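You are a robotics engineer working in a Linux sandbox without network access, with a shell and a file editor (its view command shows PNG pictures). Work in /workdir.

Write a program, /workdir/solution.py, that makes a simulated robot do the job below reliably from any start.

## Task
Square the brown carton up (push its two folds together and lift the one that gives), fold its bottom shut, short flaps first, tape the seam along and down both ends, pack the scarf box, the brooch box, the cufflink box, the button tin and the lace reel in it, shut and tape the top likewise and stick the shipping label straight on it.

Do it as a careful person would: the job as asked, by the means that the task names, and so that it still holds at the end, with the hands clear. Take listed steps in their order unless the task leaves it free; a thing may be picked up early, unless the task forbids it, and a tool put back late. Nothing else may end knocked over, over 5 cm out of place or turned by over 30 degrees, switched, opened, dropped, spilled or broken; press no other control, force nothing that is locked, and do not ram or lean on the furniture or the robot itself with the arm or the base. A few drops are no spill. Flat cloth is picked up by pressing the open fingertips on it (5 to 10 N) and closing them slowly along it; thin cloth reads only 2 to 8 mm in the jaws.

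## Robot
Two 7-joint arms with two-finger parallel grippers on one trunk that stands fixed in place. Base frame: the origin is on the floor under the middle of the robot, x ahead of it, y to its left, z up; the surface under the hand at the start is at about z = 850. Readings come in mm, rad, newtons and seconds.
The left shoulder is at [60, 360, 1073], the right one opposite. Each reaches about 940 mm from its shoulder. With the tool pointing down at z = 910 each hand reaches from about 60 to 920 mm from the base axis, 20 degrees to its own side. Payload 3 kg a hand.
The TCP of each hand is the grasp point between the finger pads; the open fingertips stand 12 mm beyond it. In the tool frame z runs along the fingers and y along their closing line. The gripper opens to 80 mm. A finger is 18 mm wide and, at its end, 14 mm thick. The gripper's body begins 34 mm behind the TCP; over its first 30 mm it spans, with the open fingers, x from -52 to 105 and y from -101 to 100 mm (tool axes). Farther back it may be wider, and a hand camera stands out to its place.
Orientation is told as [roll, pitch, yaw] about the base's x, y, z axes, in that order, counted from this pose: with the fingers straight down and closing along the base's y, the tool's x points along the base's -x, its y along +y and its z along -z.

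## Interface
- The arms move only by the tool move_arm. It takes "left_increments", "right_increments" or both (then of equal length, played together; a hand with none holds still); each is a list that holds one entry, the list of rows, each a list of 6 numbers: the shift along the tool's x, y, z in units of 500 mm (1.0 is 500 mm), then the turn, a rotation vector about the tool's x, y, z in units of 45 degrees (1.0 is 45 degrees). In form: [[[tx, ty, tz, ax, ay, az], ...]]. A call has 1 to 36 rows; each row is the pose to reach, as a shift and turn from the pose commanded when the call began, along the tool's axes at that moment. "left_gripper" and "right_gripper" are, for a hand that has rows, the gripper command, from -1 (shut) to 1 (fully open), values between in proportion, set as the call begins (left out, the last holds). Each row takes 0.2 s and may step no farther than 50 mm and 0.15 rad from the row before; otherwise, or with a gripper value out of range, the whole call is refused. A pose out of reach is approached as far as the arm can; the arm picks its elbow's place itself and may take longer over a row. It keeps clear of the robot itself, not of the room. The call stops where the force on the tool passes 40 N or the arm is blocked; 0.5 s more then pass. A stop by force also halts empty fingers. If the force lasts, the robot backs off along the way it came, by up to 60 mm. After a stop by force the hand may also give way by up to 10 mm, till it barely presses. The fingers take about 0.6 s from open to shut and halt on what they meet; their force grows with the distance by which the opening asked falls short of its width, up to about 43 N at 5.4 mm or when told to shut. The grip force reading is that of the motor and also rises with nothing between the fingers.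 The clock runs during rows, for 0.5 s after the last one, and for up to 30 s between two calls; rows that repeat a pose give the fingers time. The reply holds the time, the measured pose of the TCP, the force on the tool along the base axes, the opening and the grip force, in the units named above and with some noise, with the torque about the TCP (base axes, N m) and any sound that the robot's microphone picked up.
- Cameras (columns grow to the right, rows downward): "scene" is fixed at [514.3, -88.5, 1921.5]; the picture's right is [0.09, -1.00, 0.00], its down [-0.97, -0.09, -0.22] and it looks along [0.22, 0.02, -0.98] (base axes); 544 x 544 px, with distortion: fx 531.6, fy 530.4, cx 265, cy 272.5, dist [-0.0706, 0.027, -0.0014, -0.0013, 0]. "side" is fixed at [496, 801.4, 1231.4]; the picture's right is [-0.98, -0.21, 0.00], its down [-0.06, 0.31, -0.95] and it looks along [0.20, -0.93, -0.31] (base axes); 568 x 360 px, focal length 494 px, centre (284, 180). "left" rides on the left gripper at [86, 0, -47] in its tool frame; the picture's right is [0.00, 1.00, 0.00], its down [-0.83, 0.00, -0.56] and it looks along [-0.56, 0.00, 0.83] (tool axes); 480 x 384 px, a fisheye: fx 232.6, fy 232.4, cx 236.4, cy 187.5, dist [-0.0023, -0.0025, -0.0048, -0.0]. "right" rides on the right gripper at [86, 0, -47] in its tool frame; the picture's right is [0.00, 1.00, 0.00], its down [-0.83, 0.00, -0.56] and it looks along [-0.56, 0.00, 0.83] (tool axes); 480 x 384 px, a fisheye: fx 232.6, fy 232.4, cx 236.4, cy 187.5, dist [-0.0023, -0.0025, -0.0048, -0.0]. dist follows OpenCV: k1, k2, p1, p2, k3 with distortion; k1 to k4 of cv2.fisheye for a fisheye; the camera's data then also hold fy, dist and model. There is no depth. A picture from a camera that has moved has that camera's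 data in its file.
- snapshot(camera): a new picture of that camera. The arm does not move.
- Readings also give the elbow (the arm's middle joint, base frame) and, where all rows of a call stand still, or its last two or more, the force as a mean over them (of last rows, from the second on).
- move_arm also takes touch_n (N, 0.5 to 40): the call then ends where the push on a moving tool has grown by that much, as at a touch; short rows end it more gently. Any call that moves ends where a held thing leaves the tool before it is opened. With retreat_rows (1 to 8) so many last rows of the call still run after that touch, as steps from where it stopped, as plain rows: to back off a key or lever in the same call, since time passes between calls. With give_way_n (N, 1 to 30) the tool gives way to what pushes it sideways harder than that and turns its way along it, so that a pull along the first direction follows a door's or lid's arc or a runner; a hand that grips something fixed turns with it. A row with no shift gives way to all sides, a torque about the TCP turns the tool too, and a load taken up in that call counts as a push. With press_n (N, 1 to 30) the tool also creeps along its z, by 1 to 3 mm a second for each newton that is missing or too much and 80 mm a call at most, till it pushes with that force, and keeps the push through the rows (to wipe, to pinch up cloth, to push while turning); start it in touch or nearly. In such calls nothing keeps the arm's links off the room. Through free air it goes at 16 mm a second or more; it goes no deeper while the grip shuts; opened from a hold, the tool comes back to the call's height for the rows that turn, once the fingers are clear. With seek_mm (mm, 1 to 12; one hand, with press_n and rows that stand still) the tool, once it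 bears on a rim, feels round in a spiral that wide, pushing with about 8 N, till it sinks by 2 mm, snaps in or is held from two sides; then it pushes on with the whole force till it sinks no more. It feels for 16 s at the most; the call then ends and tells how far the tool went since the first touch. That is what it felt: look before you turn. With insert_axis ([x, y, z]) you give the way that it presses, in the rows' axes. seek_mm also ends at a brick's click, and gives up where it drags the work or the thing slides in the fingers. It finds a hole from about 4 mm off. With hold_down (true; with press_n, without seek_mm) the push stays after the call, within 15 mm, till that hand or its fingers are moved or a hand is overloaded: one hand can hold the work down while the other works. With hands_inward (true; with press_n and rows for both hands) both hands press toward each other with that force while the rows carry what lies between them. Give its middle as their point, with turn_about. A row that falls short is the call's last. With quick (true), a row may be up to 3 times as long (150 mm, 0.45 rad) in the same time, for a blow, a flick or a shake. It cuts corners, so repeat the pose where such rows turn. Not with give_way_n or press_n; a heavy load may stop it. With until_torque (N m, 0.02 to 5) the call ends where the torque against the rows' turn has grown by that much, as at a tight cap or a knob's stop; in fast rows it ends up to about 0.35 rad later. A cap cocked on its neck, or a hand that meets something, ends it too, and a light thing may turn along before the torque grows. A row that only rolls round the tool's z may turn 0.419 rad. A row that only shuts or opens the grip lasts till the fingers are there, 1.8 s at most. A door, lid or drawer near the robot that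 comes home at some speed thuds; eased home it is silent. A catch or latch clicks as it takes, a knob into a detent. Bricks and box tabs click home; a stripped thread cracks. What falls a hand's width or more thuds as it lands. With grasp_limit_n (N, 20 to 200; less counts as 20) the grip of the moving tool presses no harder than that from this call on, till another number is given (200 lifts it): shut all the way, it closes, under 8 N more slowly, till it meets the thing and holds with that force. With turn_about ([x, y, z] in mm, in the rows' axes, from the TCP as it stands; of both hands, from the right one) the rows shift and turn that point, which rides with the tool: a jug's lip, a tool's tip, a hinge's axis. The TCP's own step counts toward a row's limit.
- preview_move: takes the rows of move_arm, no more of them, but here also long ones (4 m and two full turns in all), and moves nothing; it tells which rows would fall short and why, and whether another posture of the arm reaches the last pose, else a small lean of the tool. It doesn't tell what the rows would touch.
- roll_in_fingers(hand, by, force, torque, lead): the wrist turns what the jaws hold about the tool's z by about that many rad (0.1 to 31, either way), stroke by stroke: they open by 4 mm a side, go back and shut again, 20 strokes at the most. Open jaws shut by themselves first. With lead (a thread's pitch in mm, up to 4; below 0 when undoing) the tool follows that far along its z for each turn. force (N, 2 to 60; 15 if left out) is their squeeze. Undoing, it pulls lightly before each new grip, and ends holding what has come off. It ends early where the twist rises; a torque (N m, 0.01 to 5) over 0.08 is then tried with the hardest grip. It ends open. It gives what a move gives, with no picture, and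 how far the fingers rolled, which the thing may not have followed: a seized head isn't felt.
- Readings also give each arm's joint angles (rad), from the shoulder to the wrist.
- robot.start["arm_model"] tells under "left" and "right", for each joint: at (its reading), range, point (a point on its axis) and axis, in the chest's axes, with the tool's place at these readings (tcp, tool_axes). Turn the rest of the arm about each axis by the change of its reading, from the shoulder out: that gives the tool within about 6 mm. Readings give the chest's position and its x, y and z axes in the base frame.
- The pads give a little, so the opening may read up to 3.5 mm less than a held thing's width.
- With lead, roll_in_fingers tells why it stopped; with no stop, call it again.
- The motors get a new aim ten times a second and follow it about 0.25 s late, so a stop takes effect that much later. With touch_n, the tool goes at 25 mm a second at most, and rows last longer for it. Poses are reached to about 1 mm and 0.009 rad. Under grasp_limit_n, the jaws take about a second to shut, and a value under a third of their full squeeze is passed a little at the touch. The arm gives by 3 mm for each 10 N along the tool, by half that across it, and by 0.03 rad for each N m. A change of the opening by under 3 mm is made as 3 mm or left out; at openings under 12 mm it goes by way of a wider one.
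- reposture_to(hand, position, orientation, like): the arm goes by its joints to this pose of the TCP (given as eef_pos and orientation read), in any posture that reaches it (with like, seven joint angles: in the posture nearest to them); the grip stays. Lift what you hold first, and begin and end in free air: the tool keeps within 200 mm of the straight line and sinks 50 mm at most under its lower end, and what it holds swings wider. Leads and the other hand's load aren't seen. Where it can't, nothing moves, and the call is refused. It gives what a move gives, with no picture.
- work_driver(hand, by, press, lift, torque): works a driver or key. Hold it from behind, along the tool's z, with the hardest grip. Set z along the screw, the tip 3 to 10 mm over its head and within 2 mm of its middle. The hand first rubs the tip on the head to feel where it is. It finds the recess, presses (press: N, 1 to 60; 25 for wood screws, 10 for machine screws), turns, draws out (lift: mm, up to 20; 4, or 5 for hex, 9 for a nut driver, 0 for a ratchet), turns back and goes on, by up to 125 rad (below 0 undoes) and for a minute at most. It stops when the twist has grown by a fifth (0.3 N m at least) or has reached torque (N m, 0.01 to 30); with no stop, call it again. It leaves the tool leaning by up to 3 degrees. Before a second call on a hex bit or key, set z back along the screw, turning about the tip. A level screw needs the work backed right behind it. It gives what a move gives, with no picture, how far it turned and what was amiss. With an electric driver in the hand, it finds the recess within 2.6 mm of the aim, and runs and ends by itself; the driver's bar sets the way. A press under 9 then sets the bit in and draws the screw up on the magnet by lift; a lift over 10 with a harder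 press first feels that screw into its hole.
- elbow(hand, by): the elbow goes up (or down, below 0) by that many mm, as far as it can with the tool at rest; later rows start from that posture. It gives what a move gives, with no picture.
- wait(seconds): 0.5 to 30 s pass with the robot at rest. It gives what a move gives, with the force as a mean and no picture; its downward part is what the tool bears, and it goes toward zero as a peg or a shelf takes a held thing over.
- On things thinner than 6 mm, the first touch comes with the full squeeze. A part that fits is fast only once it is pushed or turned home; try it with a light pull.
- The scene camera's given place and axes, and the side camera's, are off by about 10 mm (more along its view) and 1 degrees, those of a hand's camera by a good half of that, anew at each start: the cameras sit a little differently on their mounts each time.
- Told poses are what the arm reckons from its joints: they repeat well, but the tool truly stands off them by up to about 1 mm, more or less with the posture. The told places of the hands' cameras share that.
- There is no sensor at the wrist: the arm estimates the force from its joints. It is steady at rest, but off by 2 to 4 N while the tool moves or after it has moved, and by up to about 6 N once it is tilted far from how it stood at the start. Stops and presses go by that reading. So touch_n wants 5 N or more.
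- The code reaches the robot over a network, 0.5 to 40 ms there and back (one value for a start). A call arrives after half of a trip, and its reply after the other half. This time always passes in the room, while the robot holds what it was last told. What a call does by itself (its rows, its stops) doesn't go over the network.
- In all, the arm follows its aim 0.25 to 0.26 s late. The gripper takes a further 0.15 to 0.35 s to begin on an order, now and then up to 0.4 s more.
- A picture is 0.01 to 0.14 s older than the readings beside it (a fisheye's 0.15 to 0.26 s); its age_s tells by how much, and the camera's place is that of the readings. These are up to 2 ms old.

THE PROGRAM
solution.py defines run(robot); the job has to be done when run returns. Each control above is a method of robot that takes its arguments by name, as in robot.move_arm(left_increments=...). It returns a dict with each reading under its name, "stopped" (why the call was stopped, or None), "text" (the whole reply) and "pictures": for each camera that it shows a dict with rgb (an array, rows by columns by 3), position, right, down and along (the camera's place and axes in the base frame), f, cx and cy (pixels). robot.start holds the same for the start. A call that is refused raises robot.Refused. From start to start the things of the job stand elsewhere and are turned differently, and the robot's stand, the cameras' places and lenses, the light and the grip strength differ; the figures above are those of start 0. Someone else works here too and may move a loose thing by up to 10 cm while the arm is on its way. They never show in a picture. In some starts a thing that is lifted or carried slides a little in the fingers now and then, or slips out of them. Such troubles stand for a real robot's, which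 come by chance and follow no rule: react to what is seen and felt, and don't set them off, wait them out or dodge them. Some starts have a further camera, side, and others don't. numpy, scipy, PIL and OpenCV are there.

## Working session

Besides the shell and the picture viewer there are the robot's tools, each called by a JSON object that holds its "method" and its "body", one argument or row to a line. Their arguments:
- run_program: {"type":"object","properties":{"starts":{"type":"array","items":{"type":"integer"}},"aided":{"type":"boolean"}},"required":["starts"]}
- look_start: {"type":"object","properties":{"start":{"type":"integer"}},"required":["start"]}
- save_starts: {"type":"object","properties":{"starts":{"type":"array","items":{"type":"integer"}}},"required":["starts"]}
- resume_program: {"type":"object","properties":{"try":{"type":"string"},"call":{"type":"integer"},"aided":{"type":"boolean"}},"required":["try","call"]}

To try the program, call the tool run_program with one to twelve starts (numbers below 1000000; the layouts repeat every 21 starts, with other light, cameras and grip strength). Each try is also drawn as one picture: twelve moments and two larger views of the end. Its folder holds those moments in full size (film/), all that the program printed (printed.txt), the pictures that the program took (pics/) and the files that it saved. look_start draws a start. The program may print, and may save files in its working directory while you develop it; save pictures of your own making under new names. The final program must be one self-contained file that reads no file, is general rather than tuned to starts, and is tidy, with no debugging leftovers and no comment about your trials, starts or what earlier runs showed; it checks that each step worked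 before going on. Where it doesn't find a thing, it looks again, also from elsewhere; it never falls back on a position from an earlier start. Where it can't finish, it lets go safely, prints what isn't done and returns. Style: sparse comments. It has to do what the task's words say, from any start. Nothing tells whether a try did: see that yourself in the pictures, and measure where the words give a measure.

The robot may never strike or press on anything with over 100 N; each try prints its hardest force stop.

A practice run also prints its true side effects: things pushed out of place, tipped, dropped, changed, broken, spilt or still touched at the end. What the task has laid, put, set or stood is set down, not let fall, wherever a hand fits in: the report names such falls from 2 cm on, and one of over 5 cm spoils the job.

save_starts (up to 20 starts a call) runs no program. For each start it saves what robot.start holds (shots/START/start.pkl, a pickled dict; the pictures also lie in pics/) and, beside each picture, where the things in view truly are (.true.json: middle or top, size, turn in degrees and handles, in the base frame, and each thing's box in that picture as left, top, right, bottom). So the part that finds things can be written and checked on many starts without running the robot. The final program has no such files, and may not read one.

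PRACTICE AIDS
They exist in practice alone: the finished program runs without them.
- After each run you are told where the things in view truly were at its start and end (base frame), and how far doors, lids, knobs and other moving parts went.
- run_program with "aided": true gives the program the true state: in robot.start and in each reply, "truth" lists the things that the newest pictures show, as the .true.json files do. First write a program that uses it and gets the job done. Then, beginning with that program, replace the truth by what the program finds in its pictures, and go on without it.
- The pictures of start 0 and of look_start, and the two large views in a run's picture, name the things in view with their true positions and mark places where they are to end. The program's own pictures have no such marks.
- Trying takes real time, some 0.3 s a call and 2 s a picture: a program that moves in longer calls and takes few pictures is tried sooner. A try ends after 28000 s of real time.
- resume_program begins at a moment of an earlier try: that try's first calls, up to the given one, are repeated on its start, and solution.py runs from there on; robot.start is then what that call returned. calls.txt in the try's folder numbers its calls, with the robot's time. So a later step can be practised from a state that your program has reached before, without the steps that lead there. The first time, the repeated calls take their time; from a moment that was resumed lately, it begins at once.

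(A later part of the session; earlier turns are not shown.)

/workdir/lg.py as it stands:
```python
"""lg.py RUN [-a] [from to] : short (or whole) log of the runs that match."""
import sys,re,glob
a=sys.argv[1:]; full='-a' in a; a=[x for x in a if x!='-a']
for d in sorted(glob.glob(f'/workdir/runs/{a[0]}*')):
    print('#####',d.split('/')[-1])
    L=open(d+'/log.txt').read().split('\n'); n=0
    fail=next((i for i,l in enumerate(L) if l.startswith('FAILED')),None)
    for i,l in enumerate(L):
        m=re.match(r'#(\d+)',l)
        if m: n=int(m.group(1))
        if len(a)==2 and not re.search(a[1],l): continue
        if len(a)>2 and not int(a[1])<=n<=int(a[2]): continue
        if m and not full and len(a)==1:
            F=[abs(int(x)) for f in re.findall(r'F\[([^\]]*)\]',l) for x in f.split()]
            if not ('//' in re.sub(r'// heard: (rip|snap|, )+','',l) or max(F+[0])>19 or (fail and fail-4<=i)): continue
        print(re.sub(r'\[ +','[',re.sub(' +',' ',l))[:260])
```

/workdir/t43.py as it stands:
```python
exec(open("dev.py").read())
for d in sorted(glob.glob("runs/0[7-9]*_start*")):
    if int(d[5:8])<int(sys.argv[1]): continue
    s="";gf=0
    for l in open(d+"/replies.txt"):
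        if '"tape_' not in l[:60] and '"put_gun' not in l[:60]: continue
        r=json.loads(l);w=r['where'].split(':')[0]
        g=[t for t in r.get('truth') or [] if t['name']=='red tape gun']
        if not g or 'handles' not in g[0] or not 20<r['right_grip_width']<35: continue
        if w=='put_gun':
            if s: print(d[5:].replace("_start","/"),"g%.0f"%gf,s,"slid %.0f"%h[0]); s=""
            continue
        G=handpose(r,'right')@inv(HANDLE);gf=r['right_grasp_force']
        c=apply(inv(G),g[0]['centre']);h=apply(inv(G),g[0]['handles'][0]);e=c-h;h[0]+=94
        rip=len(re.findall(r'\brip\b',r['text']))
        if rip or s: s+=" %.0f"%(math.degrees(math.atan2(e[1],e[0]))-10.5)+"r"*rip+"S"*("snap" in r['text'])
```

View /workdir/v/a.png

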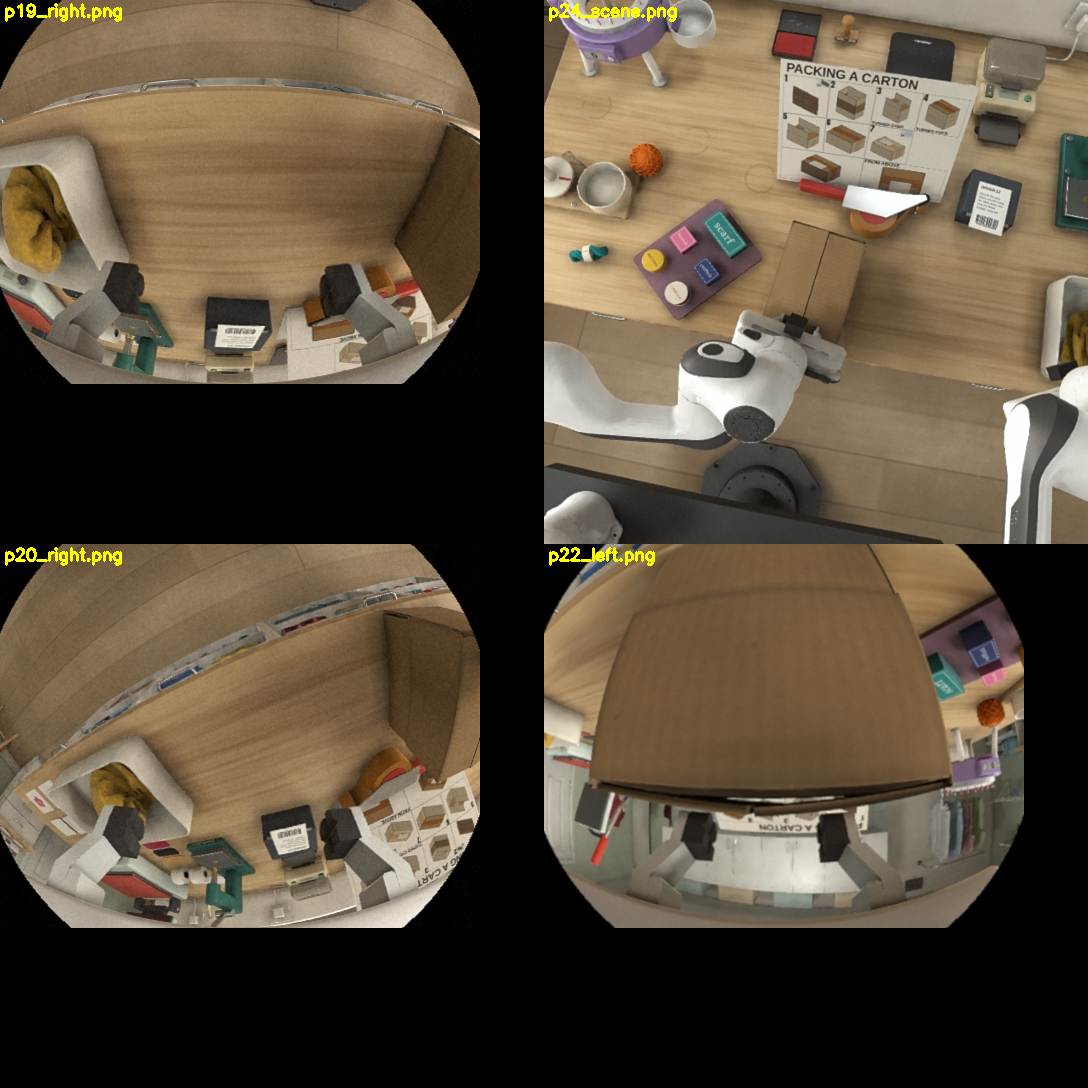

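```bash
cd /workdir && ls t*.py | tr '\n' ' '; grep -l "\.ends" t*.py; python3 t43.py 080 | cut -c1-150; python3 lg.py 080_start49 'tape_|stick_l|dab' | sed -E 's/\|l \[[^]]*\] F\[[^]]*\] w[0-9.]+//' | cut -c1-170 | tail -42
```

```text
t1.py t10.py t11.py t12.py t13.py t14.py t15.py t16.py t17.py t18.py t19.py t2.py t20.py t21.py t22.py t23.py t24.py t25.py t26.py t27.py t28.py t29.py t3.py t30.py t31.py t32.py t33.py t34.py t35.py t36.py t37.py t38.py t39.py t4.py t40.py t41.py t42.py t43.py t44.py t45.py t46.py t47.py t48.py t49.py t5.py t6.py t7.py t8.py t9.py t32.py
080/38 g21  8rr 2r 9r 9 9 9rrrr -5r -5 -9r -10r -11 -4S -4 slid 10
080/38 g21  9rrrS 4r 8rr 8 8 8rrrr -4r -4 -6 -8rrS -8 -3S -3 slid 9
080/41 g30  1rr 2r 1rr 1 1 -0rrrr -0 -0 -3r -5r -4 -0S 0 slid -0
080/41 g30  1r 2rrS 1r 1rr 2 2 1rrrr -0 -0 -1r -2rrS -2 -1S -1 slid -1
080/42 g44  -0rr 0r -0rr 0 -0 0rrrr 0 0 -0r -1rr -1 -1S -1 slid -2
080/42 g44  0rrrS 1rrrS 0 -0rr -0 0 0rrrr -0 -0 -0r -1rrS -1 -1S -0 slid -1
080/48 g25  4rr 2r 8r 7 7 7rrrr -2r -3 -7r -11r -11 -3S -3 slid 6
080/48 g25  0r 6rrS 1r 1rr 1 1 -0rrrr -1 -0 -4r -7rrS -6 -1S -1 slid 2
080/49 g32  1rr 1r 6rr 6 6 6rrrr -1r -1 -5r -6r -4 -0S -0 slid 3
080/49 g32  0r 1rrS -0r -0rr 0 0 0rrrr -0 0 -1r -3rrS -4 -0S -0 slid -3
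080/50 g38  1rr 0r 1rr 1 0 1rrrr -0 -0 -1r -2rr -2 -1S -1 slid 1
080/50 g39  -0r 2rrS 2r 1rr 2 1 -1rrrr -0 -0 -1r -1rrS -0 -1S -0 slid -1
080/51 g39  1rr 1r 1rr 1 1 -0rrrr -0 -0 -0r -1r -1 -0S -1 slid -1
080/53 g27  3rr 1r 1rr 0 0 0rrrr -0 -0 -2r -4r -4 -1S -2 slid 0
080/53 g27  -0r 4rrS 1r 3rr 3 3 3rrrr -1 -1 -3r -6rrS -6 -2S -2 slid 4
080/54 g32  0rr 1r 2rr 2 2 1rrrr -0 0 -1r -3r -3 -2S -2 slid -1
080/54 g32  1r 1rrS 2r 2rr 2 2 0rrrr -0 0 -1r -2rrS -2 -1S -1 slid 2
080/55 g25  5rr 2r 8r 7 7 7rrrr -1r -1 -8r -10r -9 -0S -1 slid 6
080/55 g25  1r 6rrS 2r 1rr 2 1 -1rrrr -1 -0 -2r -5rrS -5 -1S -0 slid 2
080/57 g35  1rr 1r 1rr 1 0 0rrrr -1 -0 -3r -4r -2 -1S -1 slid -1
080/57 g35  -0r 1rrrrS 1 0rr 0 0 -0rrrr -0 0 -1r -2rrS -2 -1S -1 slid -2
#148 310s tape_seam:1087  |r [385 4 1078] F[0 2 -2] w23.1 :: W90 at [674 -36 976] -8
#149 313s tape_seam:1088  |r [423 -203 1267] F[0 0 -3] w22.0 // heard: snap :: W90 at [674 -36 976] -8
#150 315s tape_seam:1089  :: W90 at [673 -36 976] -7
=== 7 tape_top t=674.4
#354 707s tape_seam:1071  |r [815 -63 1161] F[-1 0 -2] w22.0 :: W90 t[- 90 89 89] at [665 -38 902] 170
#355 708s tape_seam:1073  :: W90 at [665 -38 902] 170
#356 710s tape_seam:1074  |r [820 -63 1090] F[0 0 -2] w22.0 :: W90 at [665 -38 902] 170
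#357 710s tape_seam:1075 elbow  q[-0.5 0.8 1.3 2.1 -1.7 0.9 1.6] |r [820 -64 1091] F[0 0 -2] w22.0 q[0.1 0.7 0.2 1.3 1.2 1. 1.2] // right hand out of reach, approached as
#358 711s tape_end:1049  |r [820 -64 1091] F[0 0 -2] w22.0 :: W90 at [665 -38 902] 170
#359 713s tape_end:1050  |r [802 -61 1091] F[5 0 -1] w22.0 // heard: rip :: W90 at [665 -38 902] 170
#360 716s tape_end:1052  |r [796 -60 1144] F[4 0 -2] w22.2 // heard: snap, rip, rip :: W90 at [665 -38 902] 170
#361 720s tape_seam:1077  |r [757 -52 1155] F[2 -1 4] w22.0 // heard: rip :: W90 at [665 -39 902] 170
#362 724s tape_seam:1078  |r [651 -33 1153] F[1 0 5] w22.0 // heard: rip, rip :: W90 at [665 -39 902] 170
#363 729s tape_seam:1081  :: W90 at [665 -38 903] 170
#364 730s tape_seam:1083  :: W90 at [665 -38 902] 170
#365 736s tape_seam:1084  |r [501 -6 1146] F[-2 0 0] w22.0 // heard: rip, rip, rip, rip :: W90 at [665 -38 902] 170
#366 739s tape_seam:1085  |r [389 14 1092] F[-1 2 -2] w22.0 :: W90 at [665 -38 902] 170
#367 741s tape_end:1049  |r [372 16 1047] F[0 0 -1] w22.0 :: W90 at [665 -38 902] 170
#368 742s tape_end:1050  |r [389 14 1047] F[-7 1 -1] w22.2 // heard: rip :: W90 at [666 -38 902] 170
#369 746s tape_end:1052  |r [393 13 1000] F[-7 3 -1] w22.9 // heard: rip, snap, rip :: W90 at [667 -38 902] 170
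#370 747s tape_seam:1087  |r [378 15 1006] F[0 0 -2] w22.9 :: W90 at [667 -38 902] 170
#371 750s tape_seam:1088  |r [407 -193 1194] F[-1 0 -2] w22.0 // heard: snap :: W90 at [667 -38 902] 170
#372 752s tape_seam:1089  :: W90 at [667 -38 902] 170
#402 814s stick_label:1325  |r [615 -46 1072] F[-1 0 1] w0.4 :: W90 at [667 -38 902] 170
#403 816s stick_label:1326  :: W90 at [667 -38 902] 170
#404 819s stick_label:1328  |r [618 -46 999] F[-1 1 2] w0.4 :: W90 at [667 -38 902] 170
#405 822s stick_label:1329 |r [622 -47 979] F[1 0 1] w0.4 // stopped in row 12 (right hand): the force on the tool changed by as much as was asked; the commanded pose now
#406 824s stick_label:1331 |r [622 -46 980] F[1 0 0] w0.4 :: W90 at [666 -39 902] 170
#407 826s stick_label:1332 |r [622 -46 980] F[0 0 1] w14.3 :: W90 at [666 -39 903] 170
#408 828s stick_label:1333 |r [565 -38 1046] F[0 0 0] w14.3 :: W90 at [651 -40 903] 166
#409 830s stick_label:1334 |r [565 -37 1047] F[0 0 0] w0.0 g23 :: W90 at [651 -40 903] 166
#410 833s stick_label:1338  :: W90 at [651 -40 902] 166
#411 834s stick_label:1339 |r [566 -38 1160] F[0 0 0] w0.0 :: W90 at [651 -40 902] 166
#412 837s stick_label:1339 reposture_to |r [614 -56 1158] F[-1 0 0] w0.0 q[0. 0.3 0.6 1.5 -0.1 1.4 0.8] :: W90 at [651 -41 902] 166
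#413 838s stick_label:1340 |r [614 -56 997] F[0 0 1] w29.9 :: W90 at [651 -40 902] 166
#414 840s stick_label:1342 |r [614 -56 968] F[0 -1 10] w30.1 :: W90 at [651 -40 902] 166
#415 841s stick_label:1343 |r [613 -56 974] F[0 0 -1] w29.9 :: W90 at [651 -40 902] 166
#416 844s stick_label:1342 |r [658 -64 968] F[-4 -2 10] w30.4 :: W90 at [651 -40 902] 166
#417 844s stick_label:1343 |r [658 -64 974] F[0 0 -1] w29.9 :: W90 at [651 -40 902] 166
#418 847s stick_label:1342 |r [702 -72 968] F[-3 -1 10] w29.9 :: W90 at [651 -40 902] 166
#419 848s stick_label:1343 |r [702 -72 975] F[0 0 0] w29.9 :: W90 at [651 -40 902] 166
#420 849s stick_label:1344 |r [658 -64 1066] F[0 0 -1] w29.9 :: W90 at [651 -40 902] 166
```

```bash
cd /workdir && ls && wc -l src/* && cat build.sh && cat src/a_base.py src/b_kin.py
```

```text
__pycache__
build.sh
dev.py
dry.py
ed.py
exp
fit.py
fix1.py
fix2.py
fix3.py
fix4.py
fix5.py
fix6.py
fix7.py
last.sh
lg.py
mk.py
mont.py
mounts.pkl
pics
q.py
runs
shots
solution.py
src
src_ctx10
src_ctx11
src_ctx12
src_ctx13
src_ctx9
start0
t1.py
t10.py
t11.py
t12.py
t13.py
t14.py
t15.py
t16.py
t17.py
t18.py
t19.py
t2.py
t20.py
t21.py
t22.py
t23.py
t24.py
t25.py
t26.py
t27.py
t28.py
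t29.py
t3.py
t30.py
t31.py
t32.py
t33.py
t34.py
t35.py
t36.py
t37.py
t38.py
t39.py
t4.py
t40.py
t41.py
t42.py
t43.py
t44.py
t45.py
t46.py
t47.py
t48.py
t49.py
t5.py
t6.py
t7.py
t8.py
t9.py
up.py
v
walls.py
  217 src/a_base.py
   46 src/b_kin.py
   59 src/c_cam.py
   67 src/d_cal.py
  226 src/dbg.py
  146 src/e_fit.py
  146 src/f_find.py
  274 src/m_steps.py
  169 src/n_tape.py
  161 src/o_pack.py
   59 src/p_label.py
  177 src/r_job.py
    3 src/z_model.txt
 1750 total
#!/bin/bash
cd /workdir; cat src/[a-z]_*.py src/dbg.py src/z_model.txt "$@" > solution.py; python3 -m py_compile solution.py
import contextlib
import functools
import itertools
import math
import re
import types

import cv2
import numpy as np
from scipy.optimize import least_squares
from scipy.spatial.transform import Rotation, Slerp

X, Y, Z = np.eye(3)
DOWN = np.diag([-1.0, 1.0, -1.0])
HANDS = ("left", "right")
CAMERA = np.array([86.0, 0.0, -47.0])
TABLE = 850.0
TIP = np.array([0.0, 0.0, 12.0])

# The carton's inner size, its card and flaps, in mm. The short flaps' creases are sunk below the rim.
LONG, SHORT, CARD, FLAP = 220.0, 150.0, 3.5, 75.0
WALL, SUNK = 101.4, 4.1
RIM_UP, RIM_DOWN = CARD / 2 + WALL, FLAP + WALL
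END = LONG / 2 + CARD


class Failed(Exception):
    pass


class Slipped(Failed):
    pass


def require(condition, otherwise):
    if not condition:
        raise Failed(otherwise)


def vec(*a):
    return np.array(a, float)


def unit(v):
    return np.asarray(v, float) / np.linalg.norm(v)


def sin(deg):
    return math.sin(math.radians(deg))


def cos(deg):
    return math.cos(math.radians(deg))


def rot(axis, deg):
    return Rotation.from_rotvec(unit(axis) * math.radians(deg)).as_matrix()


def rotvec(R):
    return Rotation.from_matrix(R).as_rotvec()


def wrap(deg, period=360.0):
    return (deg + period / 2) % period - period / 2


def pose(p=(0, 0, 0), R=np.eye(3)):
    T = np.eye(4)
    T[:3, :3], T[:3, 3] = R, p
    return T


def inv(T):
    return pose(-T[:3, :3].T @ T[:3, 3], T[:3, :3].T)


def apply(T, pts):
    return np.asarray(pts, float) @ T[:3, :3].T + T[:3, 3]


def shifted(T, d):
    return pose(T[:3, 3] + d, T[:3, :3])


def aim(z, x):
    """Tool axes with the fingers along z and the camera side towards x."""
    z = unit(z)
    x = unit(x - np.dot(x, z) * z)
    return np.column_stack([x, np.cross(z, x), z])


def turned(T, point, axis, deg):
    R = rot(axis, deg)
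    return pose(point - R @ point, R) @ T


def blend(A, B, t):
    R = A[:3, :3] @ Rotation.from_rotvec(t * rotvec(A[:3, :3].T @ B[:3, :3])).as_matrix()
    return pose(A[:3, 3] + t * (B[:3, 3] - A[:3, 3]), R)


def gap(A, B):
    return np.linalg.norm(A[:3, 3] - B[:3, 3]), np.linalg.norm(rotvec(A[:3, :3].T @ B[:3, :3]))


class Arms:
    """Moves both hands through poses given in the base frame."""

    def __init__(self, robot):
        self.robot = robot
        self.last = robot.start
        self.cmd = {h: self.at(h) for h in HANDS}
        self.chain = {h: Chain(robot.start, h) for h in HANDS}
        self.mount = {h: np.zeros(6) for h in HANDS}
        self.rips = 0

    def at(self, hand):
        R = Rotation.from_euler("xyz", self.last[hand + "_orientation"]).as_matrix()
        return pose(self.last[hand + "_eef_pos"], R @ DOWN)

    def force(self, hand):
        return np.array(self.last[hand + "_force"])

    def width(self, hand):
        return self.last[hand + "_grip_width"]

    def joints(self, hand):
        return np.array(self.last[hand + "_joint angles"])

    def sync(self, *hands):
        for h in hands or HANDS:
            self.cmd[h] = self.at(h)

    def play(self, rows, grips, **options):
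        """Plays the rows in one call. Returns how many of them were done; one that falls a little short is the last."""
        args = dict(options)
        for h, poses in rows.items():
            steps = [inv(self.cmd[h]) @ T for T in poses]
            args[h + "_increments"] = [[[*map(float, S[:3, 3] / 500), *map(float, rotvec(S[:3, :3]) / (math.pi / 4))] for S in steps]]
            if grips.get(h) is not None:
                args[h + "_gripper"] = float(np.clip(grips[h] / 40 - 1, -1, 1))
        idle = {h: self.at(h) for h in HANDS if h not in rows}
        self.last = self.robot.move_arm(**args)
        text, stopped = self.last["text"], self.last["stopped"]
        if stopped:
            self.cmd.update(idle)
        self.rips += len(re.findall(r"\brip\b", text))
        short = dict(re.findall(r"(left|right) hand out of reach\D*(\d+)", text))
        done = min(map(int, short.values()), default=len(poses))
        for h, poses in rows.items():
            self.cmd[h] = self.at(h) if stopped or h in short else poses[done - 1]
        if "left the tool" in (stopped or ""):
            raise Slipped("it slipped out of the fingers")
        require(not stopped or "touch_n" in options, stopped)
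        for h in short:
            distance, angle = gap(self.cmd[h], rows[h][done - 1])
            require(distance < 35 and angle < 0.2, f"the {h} arm doesn't reach its goal")
        return done

    def move(self, left=None, right=None, step=40.0, turn=0.13, grips=None, hold=0, patience=12, **options):
        """Goes through the given poses; returns why it stopped, or None."""
        ways = {h: [w] if isinstance(w, np.ndarray) else list(w)
                for h, w in zip(HANDS, (left, right)) if w is not None}
        count = max(map(len, ways.values()))
        ways = {h: [self.cmd[h]] + w + w[-1:] * (count - len(w)) for h, w in ways.items()}
        rows = {h: [] for h in ways}
        for i in range(count):
            gaps = [gap(w[i], w[i + 1]) for w in ways.values()]
            n = max(1, *(math.ceil(max(d / step, a / turn) - 1e-6) for d, a in gaps))
            for h, w in ways.items():
                rows[h] += [blend(w[i], w[i + 1], (k + 1) / n) for k in range(n)]
        rows = {h: r + r[-1:] * hold for h, r in rows.items()}
        done = self.play({h: r[:36] for h, r in rows.items()}, grips or {}, **options)
        rest = {h: r[done:] for h, r in rows.items() if r[done:]}
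        if self.last["stopped"] or not rest:
            return self.last["stopped"]
        require(patience, "an arm keeps falling short of its way")
        return self.move(**rest, step=step, turn=turn, patience=patience - 1, **options)

    def go(self, hand, way, grip=None, **options):
        return self.move(**{hand: way}, grips={hand: grip}, **options)

    def grip(self, hand, width, **options):
        self.go(hand, self.cmd[hand], grip=width, hold=3, **options)
        return self.width(hand)

    def reposture(self, hand, T, like):
        """Takes a pose in the posture nearest to these joint angles; where the robot finds no way there, the hand comes nearer first."""
        angles = Rotation.from_matrix(T[:3, :3] @ DOWN).as_euler("xyz")
        for turn in (0, 0.5, 1):
            with contextlib.suppress(self.robot.Refused):
                self.last = self.robot.reposture_to(hand=hand, position=T[:3, 3].tolist(), orientation=angles.tolist(), like=[float(q) for q in like])
                return self.sync(hand)
            self.go(hand, pose(blend(self.cmd[hand], T, 0.7 + 0.3 * turn)[:3, 3], blend(self.cmd[hand], T, turn)[:3, :3]))

    def ready(self, hand, T, like=None):
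        """Rises clear of the table and takes the pose, by default with the elbow out."""
        if self.cmd[hand][2, 3] < 1150:
            here = self.cmd[hand][:3, 3]
            back = min(0, 620 - here[0])
            self.go(hand, [shifted(self.cmd[hand], vec(back * k, 0, (1160 - here[2]) * h)) for k, h in ((0.3, 0.6), (1, 1))])
        self.reposture(hand, T, self.chain[hand].elbow_out(T) if like is None else like)

    def set_elbow(self, hand, z):
        self.last = self.robot.elbow(hand=hand, by=float(z - self.last[hand + "_elbow"][2]))

    def picture(self, hand):
        return self.robot.snapshot(camera=hand)["pictures"][hand]

    def blocks(self):
        return [b for h in HANDS for b in hand_blocks(self.at(h), self.width(h))]

    def look(self, hand, way=None, **options):
        if way is not None:
            self.go(hand, way, hold=2, **options)
        return View(mounted(self.picture(hand), self.mount[hand]), self.blocks())


class Chain:
    """Kinematics of one arm in the base frame."""

    def __init__(self, start, hand):
        model = start["arm_model"][hand]
        chest = pose(start["chest position"], np.array(start["chest axes"]).T)
        self.zero = np.array(model["at"])
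        self.low, self.high = np.array(model["range"]).T
        self.low[3] = max(self.low[3], 0.47)
        self.points = apply(chest, model["point"])
        self.axes = np.array([chest[:3, :3] @ unit(a) for a in model["axis"]])
        axes = Rotation.from_matrix(np.array(model["tool_axes"]).T).as_matrix()
        self.tool = chest @ pose(model["tcp"], axes)

    def forward(self, q):
        T, points, axes = np.eye(4), [], []
        for p, a, angle in zip(self.points, self.axes, q - self.zero):
            points.append(apply(T, p))
            axes.append(T[:3, :3] @ a)
            R = cv2.Rodrigues(a * angle)[0]
            T = T @ pose(p - R @ p, R)
        return T @ self.tool, np.array(points), np.array(axes)

    def solve(self, goal, q, margin=0.05, rounds=60, held=()):
        """Joint angles near q for a pose, and how far (mm) they miss it."""
        q = np.array(q, float)
        low, high = self.low + margin, self.high - margin
        for _ in range(rounds):
            T, points, axes = self.forward(q)
            error = np.r_[goal[:3, 3] - T[:3, 3], 300 * cv2.Rodrigues(goal[:3, :3] @ T[:3, :3].T)[0].ravel()]
            miss = np.linalg.norm(error)
            if miss < 0.3:
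                break
            J = np.vstack([np.cross(axes, T[:3, 3] - points).T, 300 * axes.T])
            J[:, list(held)] = 0
            for _ in range(2):
                dq = J.T @ np.linalg.solve(J @ J.T + 100 * np.eye(6), error)
                J[:, ((q <= low) & (dq < 0)) | ((q >= high) & (dq > 0))] = 0
            q = np.clip(q + dq * min(1, 0.3 / (np.abs(dq).max() + 1e-9)), low, high)
        return q, miss

    def elbow_out(self, goal, shoulder=0.0):
        tries = [self.solve(goal, (shoulder, 0.3, 0.3, 1.8, 0, 1.2, roll), held=[0]) for roll in (-0.8, -2.8, 1.2)]
        return min(tries, key=lambda t: round(t[1] / 5))[0]
```

```bash
cd /workdir && cat src/c_cam.py src/d_cal.py src/e_fit.py
```

```text
def camera_axes(pic):
    return Rotation.from_matrix(np.column_stack([pic["right"], pic["down"], pic["along"]])).as_matrix()


def project(pic, pts):
    """Pixels of base-frame points."""
    c = (np.asarray(pts, float) - pic["position"]) @ camera_axes(pic)
    x, y, z = c[..., 0], c[..., 1], c[..., 2]
    k = pic.get("dist", np.zeros(5))
    if pic.get("model") == "fisheye":
        r = np.hypot(x, y) + 1e-9
        t = np.minimum(np.arctan2(r, z), 1.45)
        s = t * (1 + k[0] * t**2 + k[1] * t**4 + k[2] * t**6 + k[3] * t**8) / r
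        u, v = x * s, y * s
    else:
        z = np.maximum(z, 1)
        x, y = np.clip(x / z, -1.2, 1.2), np.clip(y / z, -1.2, 1.2)
        r = x * x + y * y
        s = 1 + k[0] * r + k[1] * r**2 + k[4] * r**3
        u = x * s + 2 * k[2] * x * y + k[3] * (r + 2 * x * x)
        v = y * s + k[2] * (r + 2 * y * y) + 2 * k[3] * x * y
    return np.stack([pic["cx"] + pic["f"] * u, pic["cy"] + pic.get("fy", pic["f"]) * v], -1)


def rays(pic, px):
    """Unit base-frame directions through pixels."""
    px = np.asarray(px, float)
    K = np.array([[pic["f"], 0, pic["cx"]], [0, pic.get("fy", pic["f"]), pic["cy"]], [0, 0, 1]])
    k = np.asarray(pic.get("dist", np.zeros(5)), float)
    undo = cv2.fisheye.undistortPoints if pic.get("model") == "fisheye" else cv2.undistortPoints
    n = undo(px.reshape(-1, 1, 2), K, k).reshape(-1, 2)
    d = np.column_stack([n, np.ones(len(n))]) @ camera_axes(pic).T
    return (d / np.linalg.norm(d, axis=1, keepdims=True)).reshape(*px.shape[:-1], 3)


def on_level(pic, px, z):
    d = rays(pic, px)
    return pic["position"] + d * ((z - pic["position"][2]) / d[..., 2:])


def sample(pic, pts, image=None):
    px = project(pic, pts).astype(np.float32)
    return cv2.remap(pic["rgb"] if image is None else image, px[..., 0], px[..., 1], cv2.INTER_LINEAR)


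def plan_view(pic, T, xs, ys, image=None):
    """The picture laid onto the plane z = 0 of the frame T; rows follow ys, columns xs."""
    gx, gy = np.meshgrid(xs, ys)
    return sample(pic, apply(T, np.stack([gx, gy, 0 * gx], -1)), image)


def viewing(target, distance, heading, dip):
    """The hand whose camera looks at the target from that distance."""
    level = vec(cos(heading), sin(heading), 0)
    z = level * cos(dip + 34) - Z * sin(dip + 34)
    R = aim(z, -level * sin(dip + 34) - Z * cos(dip + 34))
    return pose(target - distance * (level * cos(dip) - Z * sin(dip)) - R @ CAMERA, R)


PADS = np.array([(0, -44.9, 3.9), (0, 44.9, 3.9)])


def clear_view(px):
    """Which pixels of a hand camera show neither its own gripper nor the rim of the lens."""
    u, v = px[..., 0] - 238, px[..., 1]
    return (np.hypot(u, v - 190) < 236) & (v > 2) & (v < 318) & ((v < 246) | (np.abs(u) > 165))


def mounted(pic, mount):
    """The picture with its camera's place corrected by a shift (mm) and a turn (degrees) in its own axes."""
    R = camera_axes(pic)
    right, down, along = (R @ cv2.Rodrigues(np.radians(mount[3:]))[0]).T
    return {**pic, "position": pic["position"] + R @ mount[:3], "right": right, "down": down, "along": along}


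def find_pads(pics):
    """Pixels of the two open finger pads: what stays black in all pictures."""
    bright = cv2.GaussianBlur(np.max([pic["rgb"].max(2) for pic in pics], 0), (0, 0), 0.7).astype(float)
    pads = []
    for left in (85, 245):
        part = bright[205:335, left:left + 150]
        dark = np.percentile(part, 1.5)
        _, _, stats, middles = cv2.connectedComponentsWithStats((part < 0.6 * dark + 0.4 * np.median(part)).astype(np.uint8))
        pads.append(middles[1 + stats[1:, 4].argmax()] + (left, 205))
    return np.array(pads)


def calibrate(pics, hand):
    """Finds how a hand camera sits on its mount, from features that it sees in several pictures and from the pads.

    The hand's pose is that of the last picture."""
    pads, seen = apply(hand, PADS), find_pads(pics)
    sift, found = cv2.SIFT_create(1500, contrastThreshold=0.012), []
    for pic in pics:
        keys, marks = sift.detectAndCompute(cv2.cvtColor(pic["rgb"], cv2.COLOR_RGB2GRAY), None)
        px = np.array([k.pt for k in keys]) - 0.25
        use = clear_view(px) | ((np.abs(px[:, 0] - 238) < 60) & (px[:, 1] < 325))
        marks = np.sqrt(marks[use] / marks[use].sum(1, keepdims=True))
        found.append((rays(pic, px[use]) @ camera_axes(pic), marks))

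    def skew(mount, i, j, a, b):
        """How far, in pixels, two rays pass each other."""
        p, q = mounted(pics[i], mount), mounted(pics[j], mount)
        a, b, base = a @ camera_axes(p).T, b @ camera_axes(q).T, q["position"] - p["position"]
        n, m = np.cross(base, a), np.cross(base, b)
        return p["f"] * (n * b).sum(-1) / np.sqrt((n * n).sum(-1) + (m * m).sum(-1))

    def errors(mount):
        off = (project(mounted(pics[-1], mount), pads) - seen).ravel()
        return np.concatenate([skew(mount, *pair) for pair in pairs] + [np.tile(off / 3, 30), mount / np.repeat((20, 2), 3)])

    mount = np.zeros(6)
    for gate, scale in ((22, 3), (4, 0.6)):
        pairs = []
        for i, j in itertools.combinations(range(len(pics)), 2):
            (a, marks), (b, others) = found[i], found[j]
            distance = np.sqrt(np.maximum(2 - 2 * marks @ others.T, 0))
            distance[np.abs(skew(mount, i, j, a[:, None], b[None])) > gate] = 1
            best = distance.argmin(1)
            first, second = np.partition(distance, 1, axis=1)[:, :2].T
            good = (first < 0.42) & (first < 0.8 * second) & (distance.argmin(0)[best] == np.arange(len(a)))
            pairs.append((i, j, a[good], b[best[good]]))
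        mount = least_squares(errors, mount, loss="cauchy", f_scale=scale).x
    return mount


BINS = 12


def block(T, xs, ys, zs):
    """A box given by its extents in the frame T, as its own frame and half sizes."""
    span = np.array([xs, ys, zs], float)
    return T @ pose(span.mean(1)), np.abs(span[:, 1] - span[:, 0]) / 2


def hand_blocks(T, width):
    half = width / 2
    return [block(T, (-23, 23), (-104, 104), (-100, -31)), block(T, (-55, -20), (-19, 19), (-85, -40)),
            block(T, (-46, 46), (-46, 46), (-300, -100)),
            block(T, (-12, 12), (half - 2, half + 28), (-34, 15)), block(T, (-12, 12), (2 - half, -half - 28), (-34, 15))]


def hand_points(poses, width):
    parts = [((-20, 20), (-100, 100), (-100, -34)), ((-52, -30), (-17, 17), (-82, -42)), ((76, 110), (-17, 17), (-80, -45)),
             ((-38, 38), (-38, 38), (-230, -105)), ((-9, 9), (-width / 2 - 16, -width / 2), (-34, 12)), ((-9, 9), (width / 2, width / 2 + 16), (-34, 12))]
    cloud = np.vstack([np.stack(np.meshgrid(*[np.linspace(a, b, round((b - a) / 16) + 2) for a, b in part]), -1).reshape(-1, 3) for part in parts])
    return np.vstack([apply(T, cloud) for T in poses])


def clearance(points, blocks):
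    """How near the points come to the boxes; below zero inside."""
    gaps = [np.abs(apply(inv(F), points)) - half for F, half in blocks]
    return min(((np.linalg.norm(np.maximum(g, 0), axis=1) + np.minimum(g.max(1), 0)).min() for g in gaps), default=math.inf)


def hidden(eye, points, blocks, slack=0.0):
    """Which points a box stands in front of."""
    out = np.zeros(points.shape[:-1], bool)
    for T, half in blocks:
        start, way = apply(inv(T), eye), (points - eye) @ T[:3, :3] + 1e-9
        a, b = (-half + slack - start) / way, (half - slack - start) / way
        enter, leave = np.minimum(a, b).max(-1), np.maximum(a, b).min(-1)
        out |= (enter < leave) & (leave > 0) & (enter < 1)
    return out


def outline(corners, closed=True, step=9.0):
    """Points along a chain of corners, each with the direction of its edge."""
    corners = np.asarray(corners, float)
    parts = []
    for a, b in zip(corners, np.roll(corners, -1, 0) if closed else corners[1:]):
        n = max(1, round(np.linalg.norm(b - a) / step))
        parts.append(np.c_[a + np.outer((np.arange(n) + 0.5) / n, b - a), np.tile(unit(b - a), (n, 1))])
    return np.vstack(parts)


def rectangle(xs, ys, z, step=9.0):
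    return outline([(xs[0], ys[0], z), (xs[1], ys[0], z), (xs[1], ys[1], z), (xs[0], ys[1], z)], step=step)


def circle(x, y, z, radius, count=28):
    a = np.arange(count) * 2 * math.pi / count
    return np.c_[x + radius * np.cos(a), y + radius * np.sin(a), z + 0 * a, -np.sin(a), np.cos(a), 0 * a]


def carried(T, edges):
    return np.c_[apply(T, edges[:, :3]), edges[:, 3:] @ T[:3, :3].T]


def on_table(x, y, yaw):
    return pose(vec(x, y, TABLE), rot(Z, yaw))


class View:
    """A picture with how well an edge of each direction fits each of its pixels."""

    def __init__(self, pic, blocks):
        self.pic, self.blocks, self.maps = pic, blocks, {}
        image = cv2.GaussianBlur(np.log(pic["rgb"].astype(np.float32) + 12), (0, 0), 0.8)
        gx, gy = (cv2.Scharr(image, -1, *d) / 32 for d in ((1, 0), (0, 1)))
        xx, xy, yy = ((a * b).sum(2) for a, b in ((gx, gx), (gx, gy), (gy, gy)))
        local = cv2.GaussianBlur(cv2.dilate(np.sqrt(xx + yy), np.ones((5, 5))), (0, 0), 1.5)
        rows, columns = np.indices(xx.shape)
        lens = np.hypot(columns - pic["cx"], rows - pic["cy"]) < 232
        self.sharp = []
        for k in range(BINS):
            c, s = cos(180 * k / BINS), sin(180 * k / BINS)
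            along, across = xx * c * c + 2 * xy * c * s + yy * s * s, xx * s * s - 2 * xy * c * s + yy * c * c
            self.sharp.append(lens * np.maximum(np.sqrt(np.abs(across)) - 1.5 * np.sqrt(np.abs(along)), 0) / (local + 0.035))

    def scores(self, points, directions, blur):
        if blur not in self.maps:
            wide = np.ones((2 * blur + 1,) * 2)
            self.maps[blur] = np.vstack([cv2.GaussianBlur(cv2.dilate(m, wide), (0, 0), 0.6 * blur) if blur else m for m in self.sharp])
        height = len(self.sharp[0])
        px = project(self.pic, points)
        d = project(self.pic, points + directions) - px
        k = np.round(np.arctan2(d[..., 1], d[..., 0]) * BINS / math.pi) % BINS
        rows = np.where((px[..., 1] > 1) & (px[..., 1] < height - 2), px[..., 1] + k * height, -9)
        return cv2.remap(self.maps[blur], px[..., 0].astype(np.float32), rows.astype(np.float32), cv2.INTER_LINEAR)

    def sees(self, points, blocks=()):
        px, eye = project(self.pic, points), self.pic["position"]
        inside = (np.hypot(px[..., 0] - self.pic["cx"], px[..., 1] - self.pic["cy"]) < 230) & (px[..., 1] > 2) & (px[..., 1] < 380)
        return inside & ~hidden(eye, points, self.blocks) & ~hidden(eye, points, blocks, 0.6)


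def fit(views, model, place, spread, shape=(), play=()):
    """Lays a model's edges on the pictures. It stands on the table at place (x, y, yaw), give or take the spread (mm, degrees);
    the angles of its shape may differ by their play. Returns place, shape and how well the edges fit, from 0 to 1."""
    place, shape, reach = np.array(place, float), np.array(shape, float), vec(*np.broadcast_to(spread[0], 2), spread[1])
    low, high = shape - play, shape + play
    size = np.linalg.norm(model(*shape)[0][:, :2], axis=1).max()
    scale = np.mean([np.linalg.norm(v.pic["position"] - vec(*place[:2], TABLE + 60)) / v.pic["f"] for v in views])

    def seen(angles):
        T, (edges, blocks) = on_table(*place), model(*angles)
        return [np.flatnonzero(v.sees(apply(T, edges[:, :3]), [(T @ F, half) for F, half in blocks])) for v in views]

    def rate(places, angles, shown, blur):
        edges, total = model(*angles)[0], np.zeros(len(places))
        c, s = np.cos(np.radians(places[:, 2:])), np.sin(np.radians(places[:, 2:]))
        for view, use in zip(views, shown):
            if len(use):
                x, y, z, dx, dy, dz = edges[use].T
                points = np.stack([places[:, :1] + c * x - s * y, places[:, 1:2] + s * x + c * y, TABLE + z + 0 * c], -1)
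                total += view.scores(points, np.stack([c * dx - s * dy, s * dx + c * dy, dz + 0 * c], -1), blur).sum(1)
        return total

    def variants(i, by, count):
        return [np.where(np.arange(len(shape)) == i, a, shape) for a in np.unique(np.clip(shape[i] + by * np.arange(-count, count + 1), low[i], high[i]))]

    first = step = max(4.0, min(9.0, reach[0] / 6))
    while step > 0.3:
        blur, shown, steps = round(0.55 * step / scale - 0.2), seen(shape), vec(step, step, math.degrees(step / size))
        axes = [p + d * np.arange(-round(r / d), round(r / d) + 1) for p, r, d in zip(place, reach, steps)]
        places = np.stack(np.meshgrid(*axes), -1).reshape(-1, 3)
        shapes = variants(0, 0.6 * step, math.ceil(play[0] / 0.6 / step) if step == first else 2) if len(shape) else [shape]
        thin = 1 + len(shapes) * len(places) * sum(map(len, shown)) // 8000000
        parts = np.array_split(places, len(places) // 3000 + 1)
        rates = np.array([np.concatenate([rate(part, a, [use[::thin] for use in shown], blur) for part in parts]) for a in shapes])
        i, j = np.unravel_index(rates.argmax(), rates.shape)
        shape, place = shapes[i], places[j]
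        shown = seen(shape)
        for i in range(1, len(shape)):
            options = variants(i, 0.8 * step, math.ceil(play[i] / 0.8 / step) if step > 1.4 else 4)
            shape = max(options, key=lambda a: rate(place[None], a, shown, blur)[0])
        reach, step = (1.5 if step == first else 1) * steps * (reach > 0), step / 2
    shown = seen(shape)
    return place, shape, rate(place[None], shape, shown, 0)[0] / max(sum(map(len, shown)), len(model(*shape)[0]) / 5)
```

```bash
cd /workdir && cat src/f_find.py
```

```text
def heading(T):
    return math.degrees(math.atan2(T[1, 0], T[0, 0]))


def spot(T):
    return vec(T[0, 3], T[1, 3], heading(T))


def likeness(view, colour):
    """How much each pixel has that colour, whatever the light."""
    image = np.log(cv2.GaussianBlur(view.pic["rgb"].astype(np.float32), (0, 0), 1) + 12)
    off = image - np.log(vec(*colour) + 12).astype(np.float32)
    shade = off.mean(2, keepdims=True)
    return np.exp(-((off - shade) ** 2).sum(2) / 0.06 - (shade[..., 0] / 0.8) ** 4)


def patches(views, colour, height, radius, middle, reach, count=1):
    """The places within reach of the middle where a patch of that colour and radius lies at that height, best first."""
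    cell = 4.0
    xs, ys = (c + np.arange(-r - 40, r + 41, cell) for c, r in zip(middle, np.broadcast_to(reach, 2)))
    points = np.stack([*np.meshgrid(xs, ys), np.full((len(ys), len(xs)), TABLE + height)], -1)
    shown = [v.sees(points) for v in views]
    share = sum(sample(v.pic, points, likeness(v, colour)) * s for v, s in zip(views, shown)) / (sum(shown) + 0.3)
    rate = cv2.GaussianBlur(share, (0, 0), 0.5 * radius / cell) - 0.7 * cv2.GaussianBlur(share, (0, 0), 1.5 * radius / cell)
    rate, points = rate[10:-10, 10:-10], points[10:-10, 10:-10]
    peaks = rate == cv2.dilate(rate, np.ones((13, 13)))
    return [(points[peaks][i, :2], rate[peaks][i]) for i in np.argsort(-rate[peaks])[:count]]


def rigid(edges, *blocks):
    return lambda: (edges, blocks)


def find_edge(views):
    """The x of the table's front edge."""
    edge = rigid(outline([(0, -500, 0), (0, 500, 0)], False, 16))
    place, _, score = max((fit(views, edge, (x, 0, 0), ((12, 0), 2)) for x in range(450, 660, 20)), key=lambda f: f[2])
    return place[0], score


def flat_edges():
    parts = [outline([(40, -125.7, 10), (259, -125.7, 7), (259, 125.7, 7), (40, 125.7, 10)], False),
             outline([(40, -121.6, 10), (-107, -123, 6), (-107, 123, 6), (40, 121.6, 10)], False)]
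    parts += [outline([(u, 53 * side, 10), (u, 121 * side, 10)], False, 4) for u in (37.5, 42.5) for side in (1, -1)]
    return carried(pose(-75 * X), np.vstack(parts))


def find_flat(views, near, spread):
    """The frame of the flat carton's lower long wall, x towards the fold that lifts."""
    place, _, score = fit(views, rigid(flat_edges()), spot(near @ pose(75 * X)), spread)
    return on_table(*place) @ pose(-75 * X), score


def find_mat(views):
    """The corners of the mat that the things lie on."""
    (middle, _), = patches(views, (125, 88, 105), 5, 110, (740, 230), (180, 200))
    corners = [(-95, -126, 5), (95, -126, 5), (95, 126, 5), (-95, 126, 5)]
    place, _, score = fit(views, rigid(outline(corners)), (*middle, 0), (45, 90))
    return apply(on_table(*place), corners), score


def find_gun(views, near=(780, -440), reach=(140, 180)):
    edges = np.vstack([circle(0, 0, 53, 38.3), circle(0, 0, 53, 53.5),
                       outline([(-76, -16, 41), (-187, -16, 41), (-187, -38, 41), (-76, -38, 41)], False, 5)])
    found = []
    for middle, _ in patches(views, (175, 52, 45), 53, 38, near, reach, 2):
        place, _, score = fit(views, rigid(edges), (*middle, 0), (20, 40))
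        found.append((on_table(*place) @ pose(vec(-36, -10, 29)), score))
    return max(found, key=lambda f: f[1])


def find_label(views, near=(910, -350), reach=(130, 150), height=75, yaw=0):
    """The label, by default on its feeder, x along its length and away from the robot."""
    found = []
    for middle, _ in patches(views, (205, 200, 192), height, 40, near, reach, 3):
        place, _, score = fit(views, rigid(rectangle((-58, 58), (-38.5, 38.5), height, 6)), (*middle, yaw), (40, 25))
        found.append((shifted(on_table(*place), height * Z), score))
    return max(found, key=lambda f: f[1])


def tape_share(view, B, top):
    """The share of the seam that has the tape's warmer colour on both of its sides."""
    rgb = plan_view(view.pic, B @ pose(top * Z), np.arange(-102, 103, 4.0), vec(-52, 52, -8, 8)) + 12.0
    warmth = np.log(rgb[..., 0] / rgb[..., 2])
    return (warmth[2:].min(0) > np.median(warmth[:2]) + 0.12).mean()


def solid(size, base):
    """The edges and the body of a box or, if it is as long as wide, of a drum."""
    x, y, top = size[0] / 2, size[1] / 2, base + size[2]
    if x == y:
        return rigid(np.vstack([circle(0, 0, top, x), circle(0, 0, base, x, 14)]), block(pose(), (-22, 22), (-22, 22), (base - 1, top - 1)))
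    posts = [outline([(a, b, base), (a, b, top)], False) for a in (-x, x) for b in (-y, y)]
    return rigid(np.vstack([rectangle((-x, x), (-y, y), top, 5), rectangle((-x, x), (-y, y), base), *posts]),
                 block(pose(), (-x, x), (-y, y), (base, top)))


SURE = 0.18


def find_thing(views, name, near, reach, base=7):
    """The middle of a thing's top, x along its length, and how well both its edges and its colour fit."""
    size, colour = THINGS[name][:2]
    found = []
    for middle, share in patches(views, colour, base + size[2], size[1] / 2, near, reach, 3):
        if share > 0.04:
            place, _, score = fit(views, solid(size, base), (*middle, 0), (12 + (size[0] - size[1]) / 2, 90 * (size[0] != size[1])))
            found.append((shifted(on_table(*place), (base + size[2] + 1) * Z), score * share**0.5))
    return max(found, key=lambda f: f[1], default=(None, 0))


@functools.cache
def sheet(length, height):
    return np.vstack([outline([(-length / 2, y, 0), (-length / 2, y, height), (length / 2, y, height), (length / 2, y, 0)], step=12)
                      for y in (0, CARD)])


def carton(rim, shear, *flaps, frame=pose()):
    """The standing carton about its middle, x along it. Its upper flaps (near, far, left, right) are folded inwards by these angles."""
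    across, end = SHORT / 2 * vec(cos(shear), sin(shear), 0), vec(sin(shear), -cos(shear), 0)
    sides = ((-LONG / 2 * X, -end, SHORT, SUNK), (LONG / 2 * X, end, SHORT, SUNK), (across, Y, LONG, 0), (-across, -Y, LONG, 0))
    panels = []
    for (middle, out, length, sunk), angle in zip(sides, flaps):
        side = frame @ pose(middle, np.column_stack([vec(out[1], -out[0], 0), out, Z]))
        panels += [(side @ pose(sunk * Z), length, rim - 2 * sunk), (turned(side @ pose((rim - sunk) * Z), apply(side, vec(0, CARD / 2, rim - sunk)), side[:3, 0], angle), length - 5, FLAP)]
    return (np.vstack([carried(T, sheet(length, height)) for T, length, height in panels]),
            [block(T, (-length / 2, length / 2), (0, CARD), (0, height)) for T, length, height in panels])


def skewed(shear):
    """The middle of a sheared carton, seen from where it would be if it were squared about its left wall."""
    return pose(SHORT / 2 * vec(-cos(shear), 1 - sin(shear), 0))


def find_carton(views, near, rim, shape, play, spread=(12, 6)):
    place, shape, score = fit(views, functools.partial(carton, rim), spot(near @ skewed(shape[0])), spread, shape, play)
    return on_table(*place) @ inv(skewed(shape[0])), shape, score


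def find_tube(views, near):
    """The frame of the opened carton that lies on its long wall, and the angle at which its short walls stand."""
    lying = pose(vec(0, -FLAP - WALL / 2, SHORT / 2 + CARD), rot(X, -90))
    place, shape, score = fit(views, lambda a: carton(RIM_DOWN, 180 - a, 0, 0, 0, 0, frame=lying @ skewed(180 - a)), spot(near), (25, 10), (50,), (45,))
    return on_table(*place), shape[0], score
```

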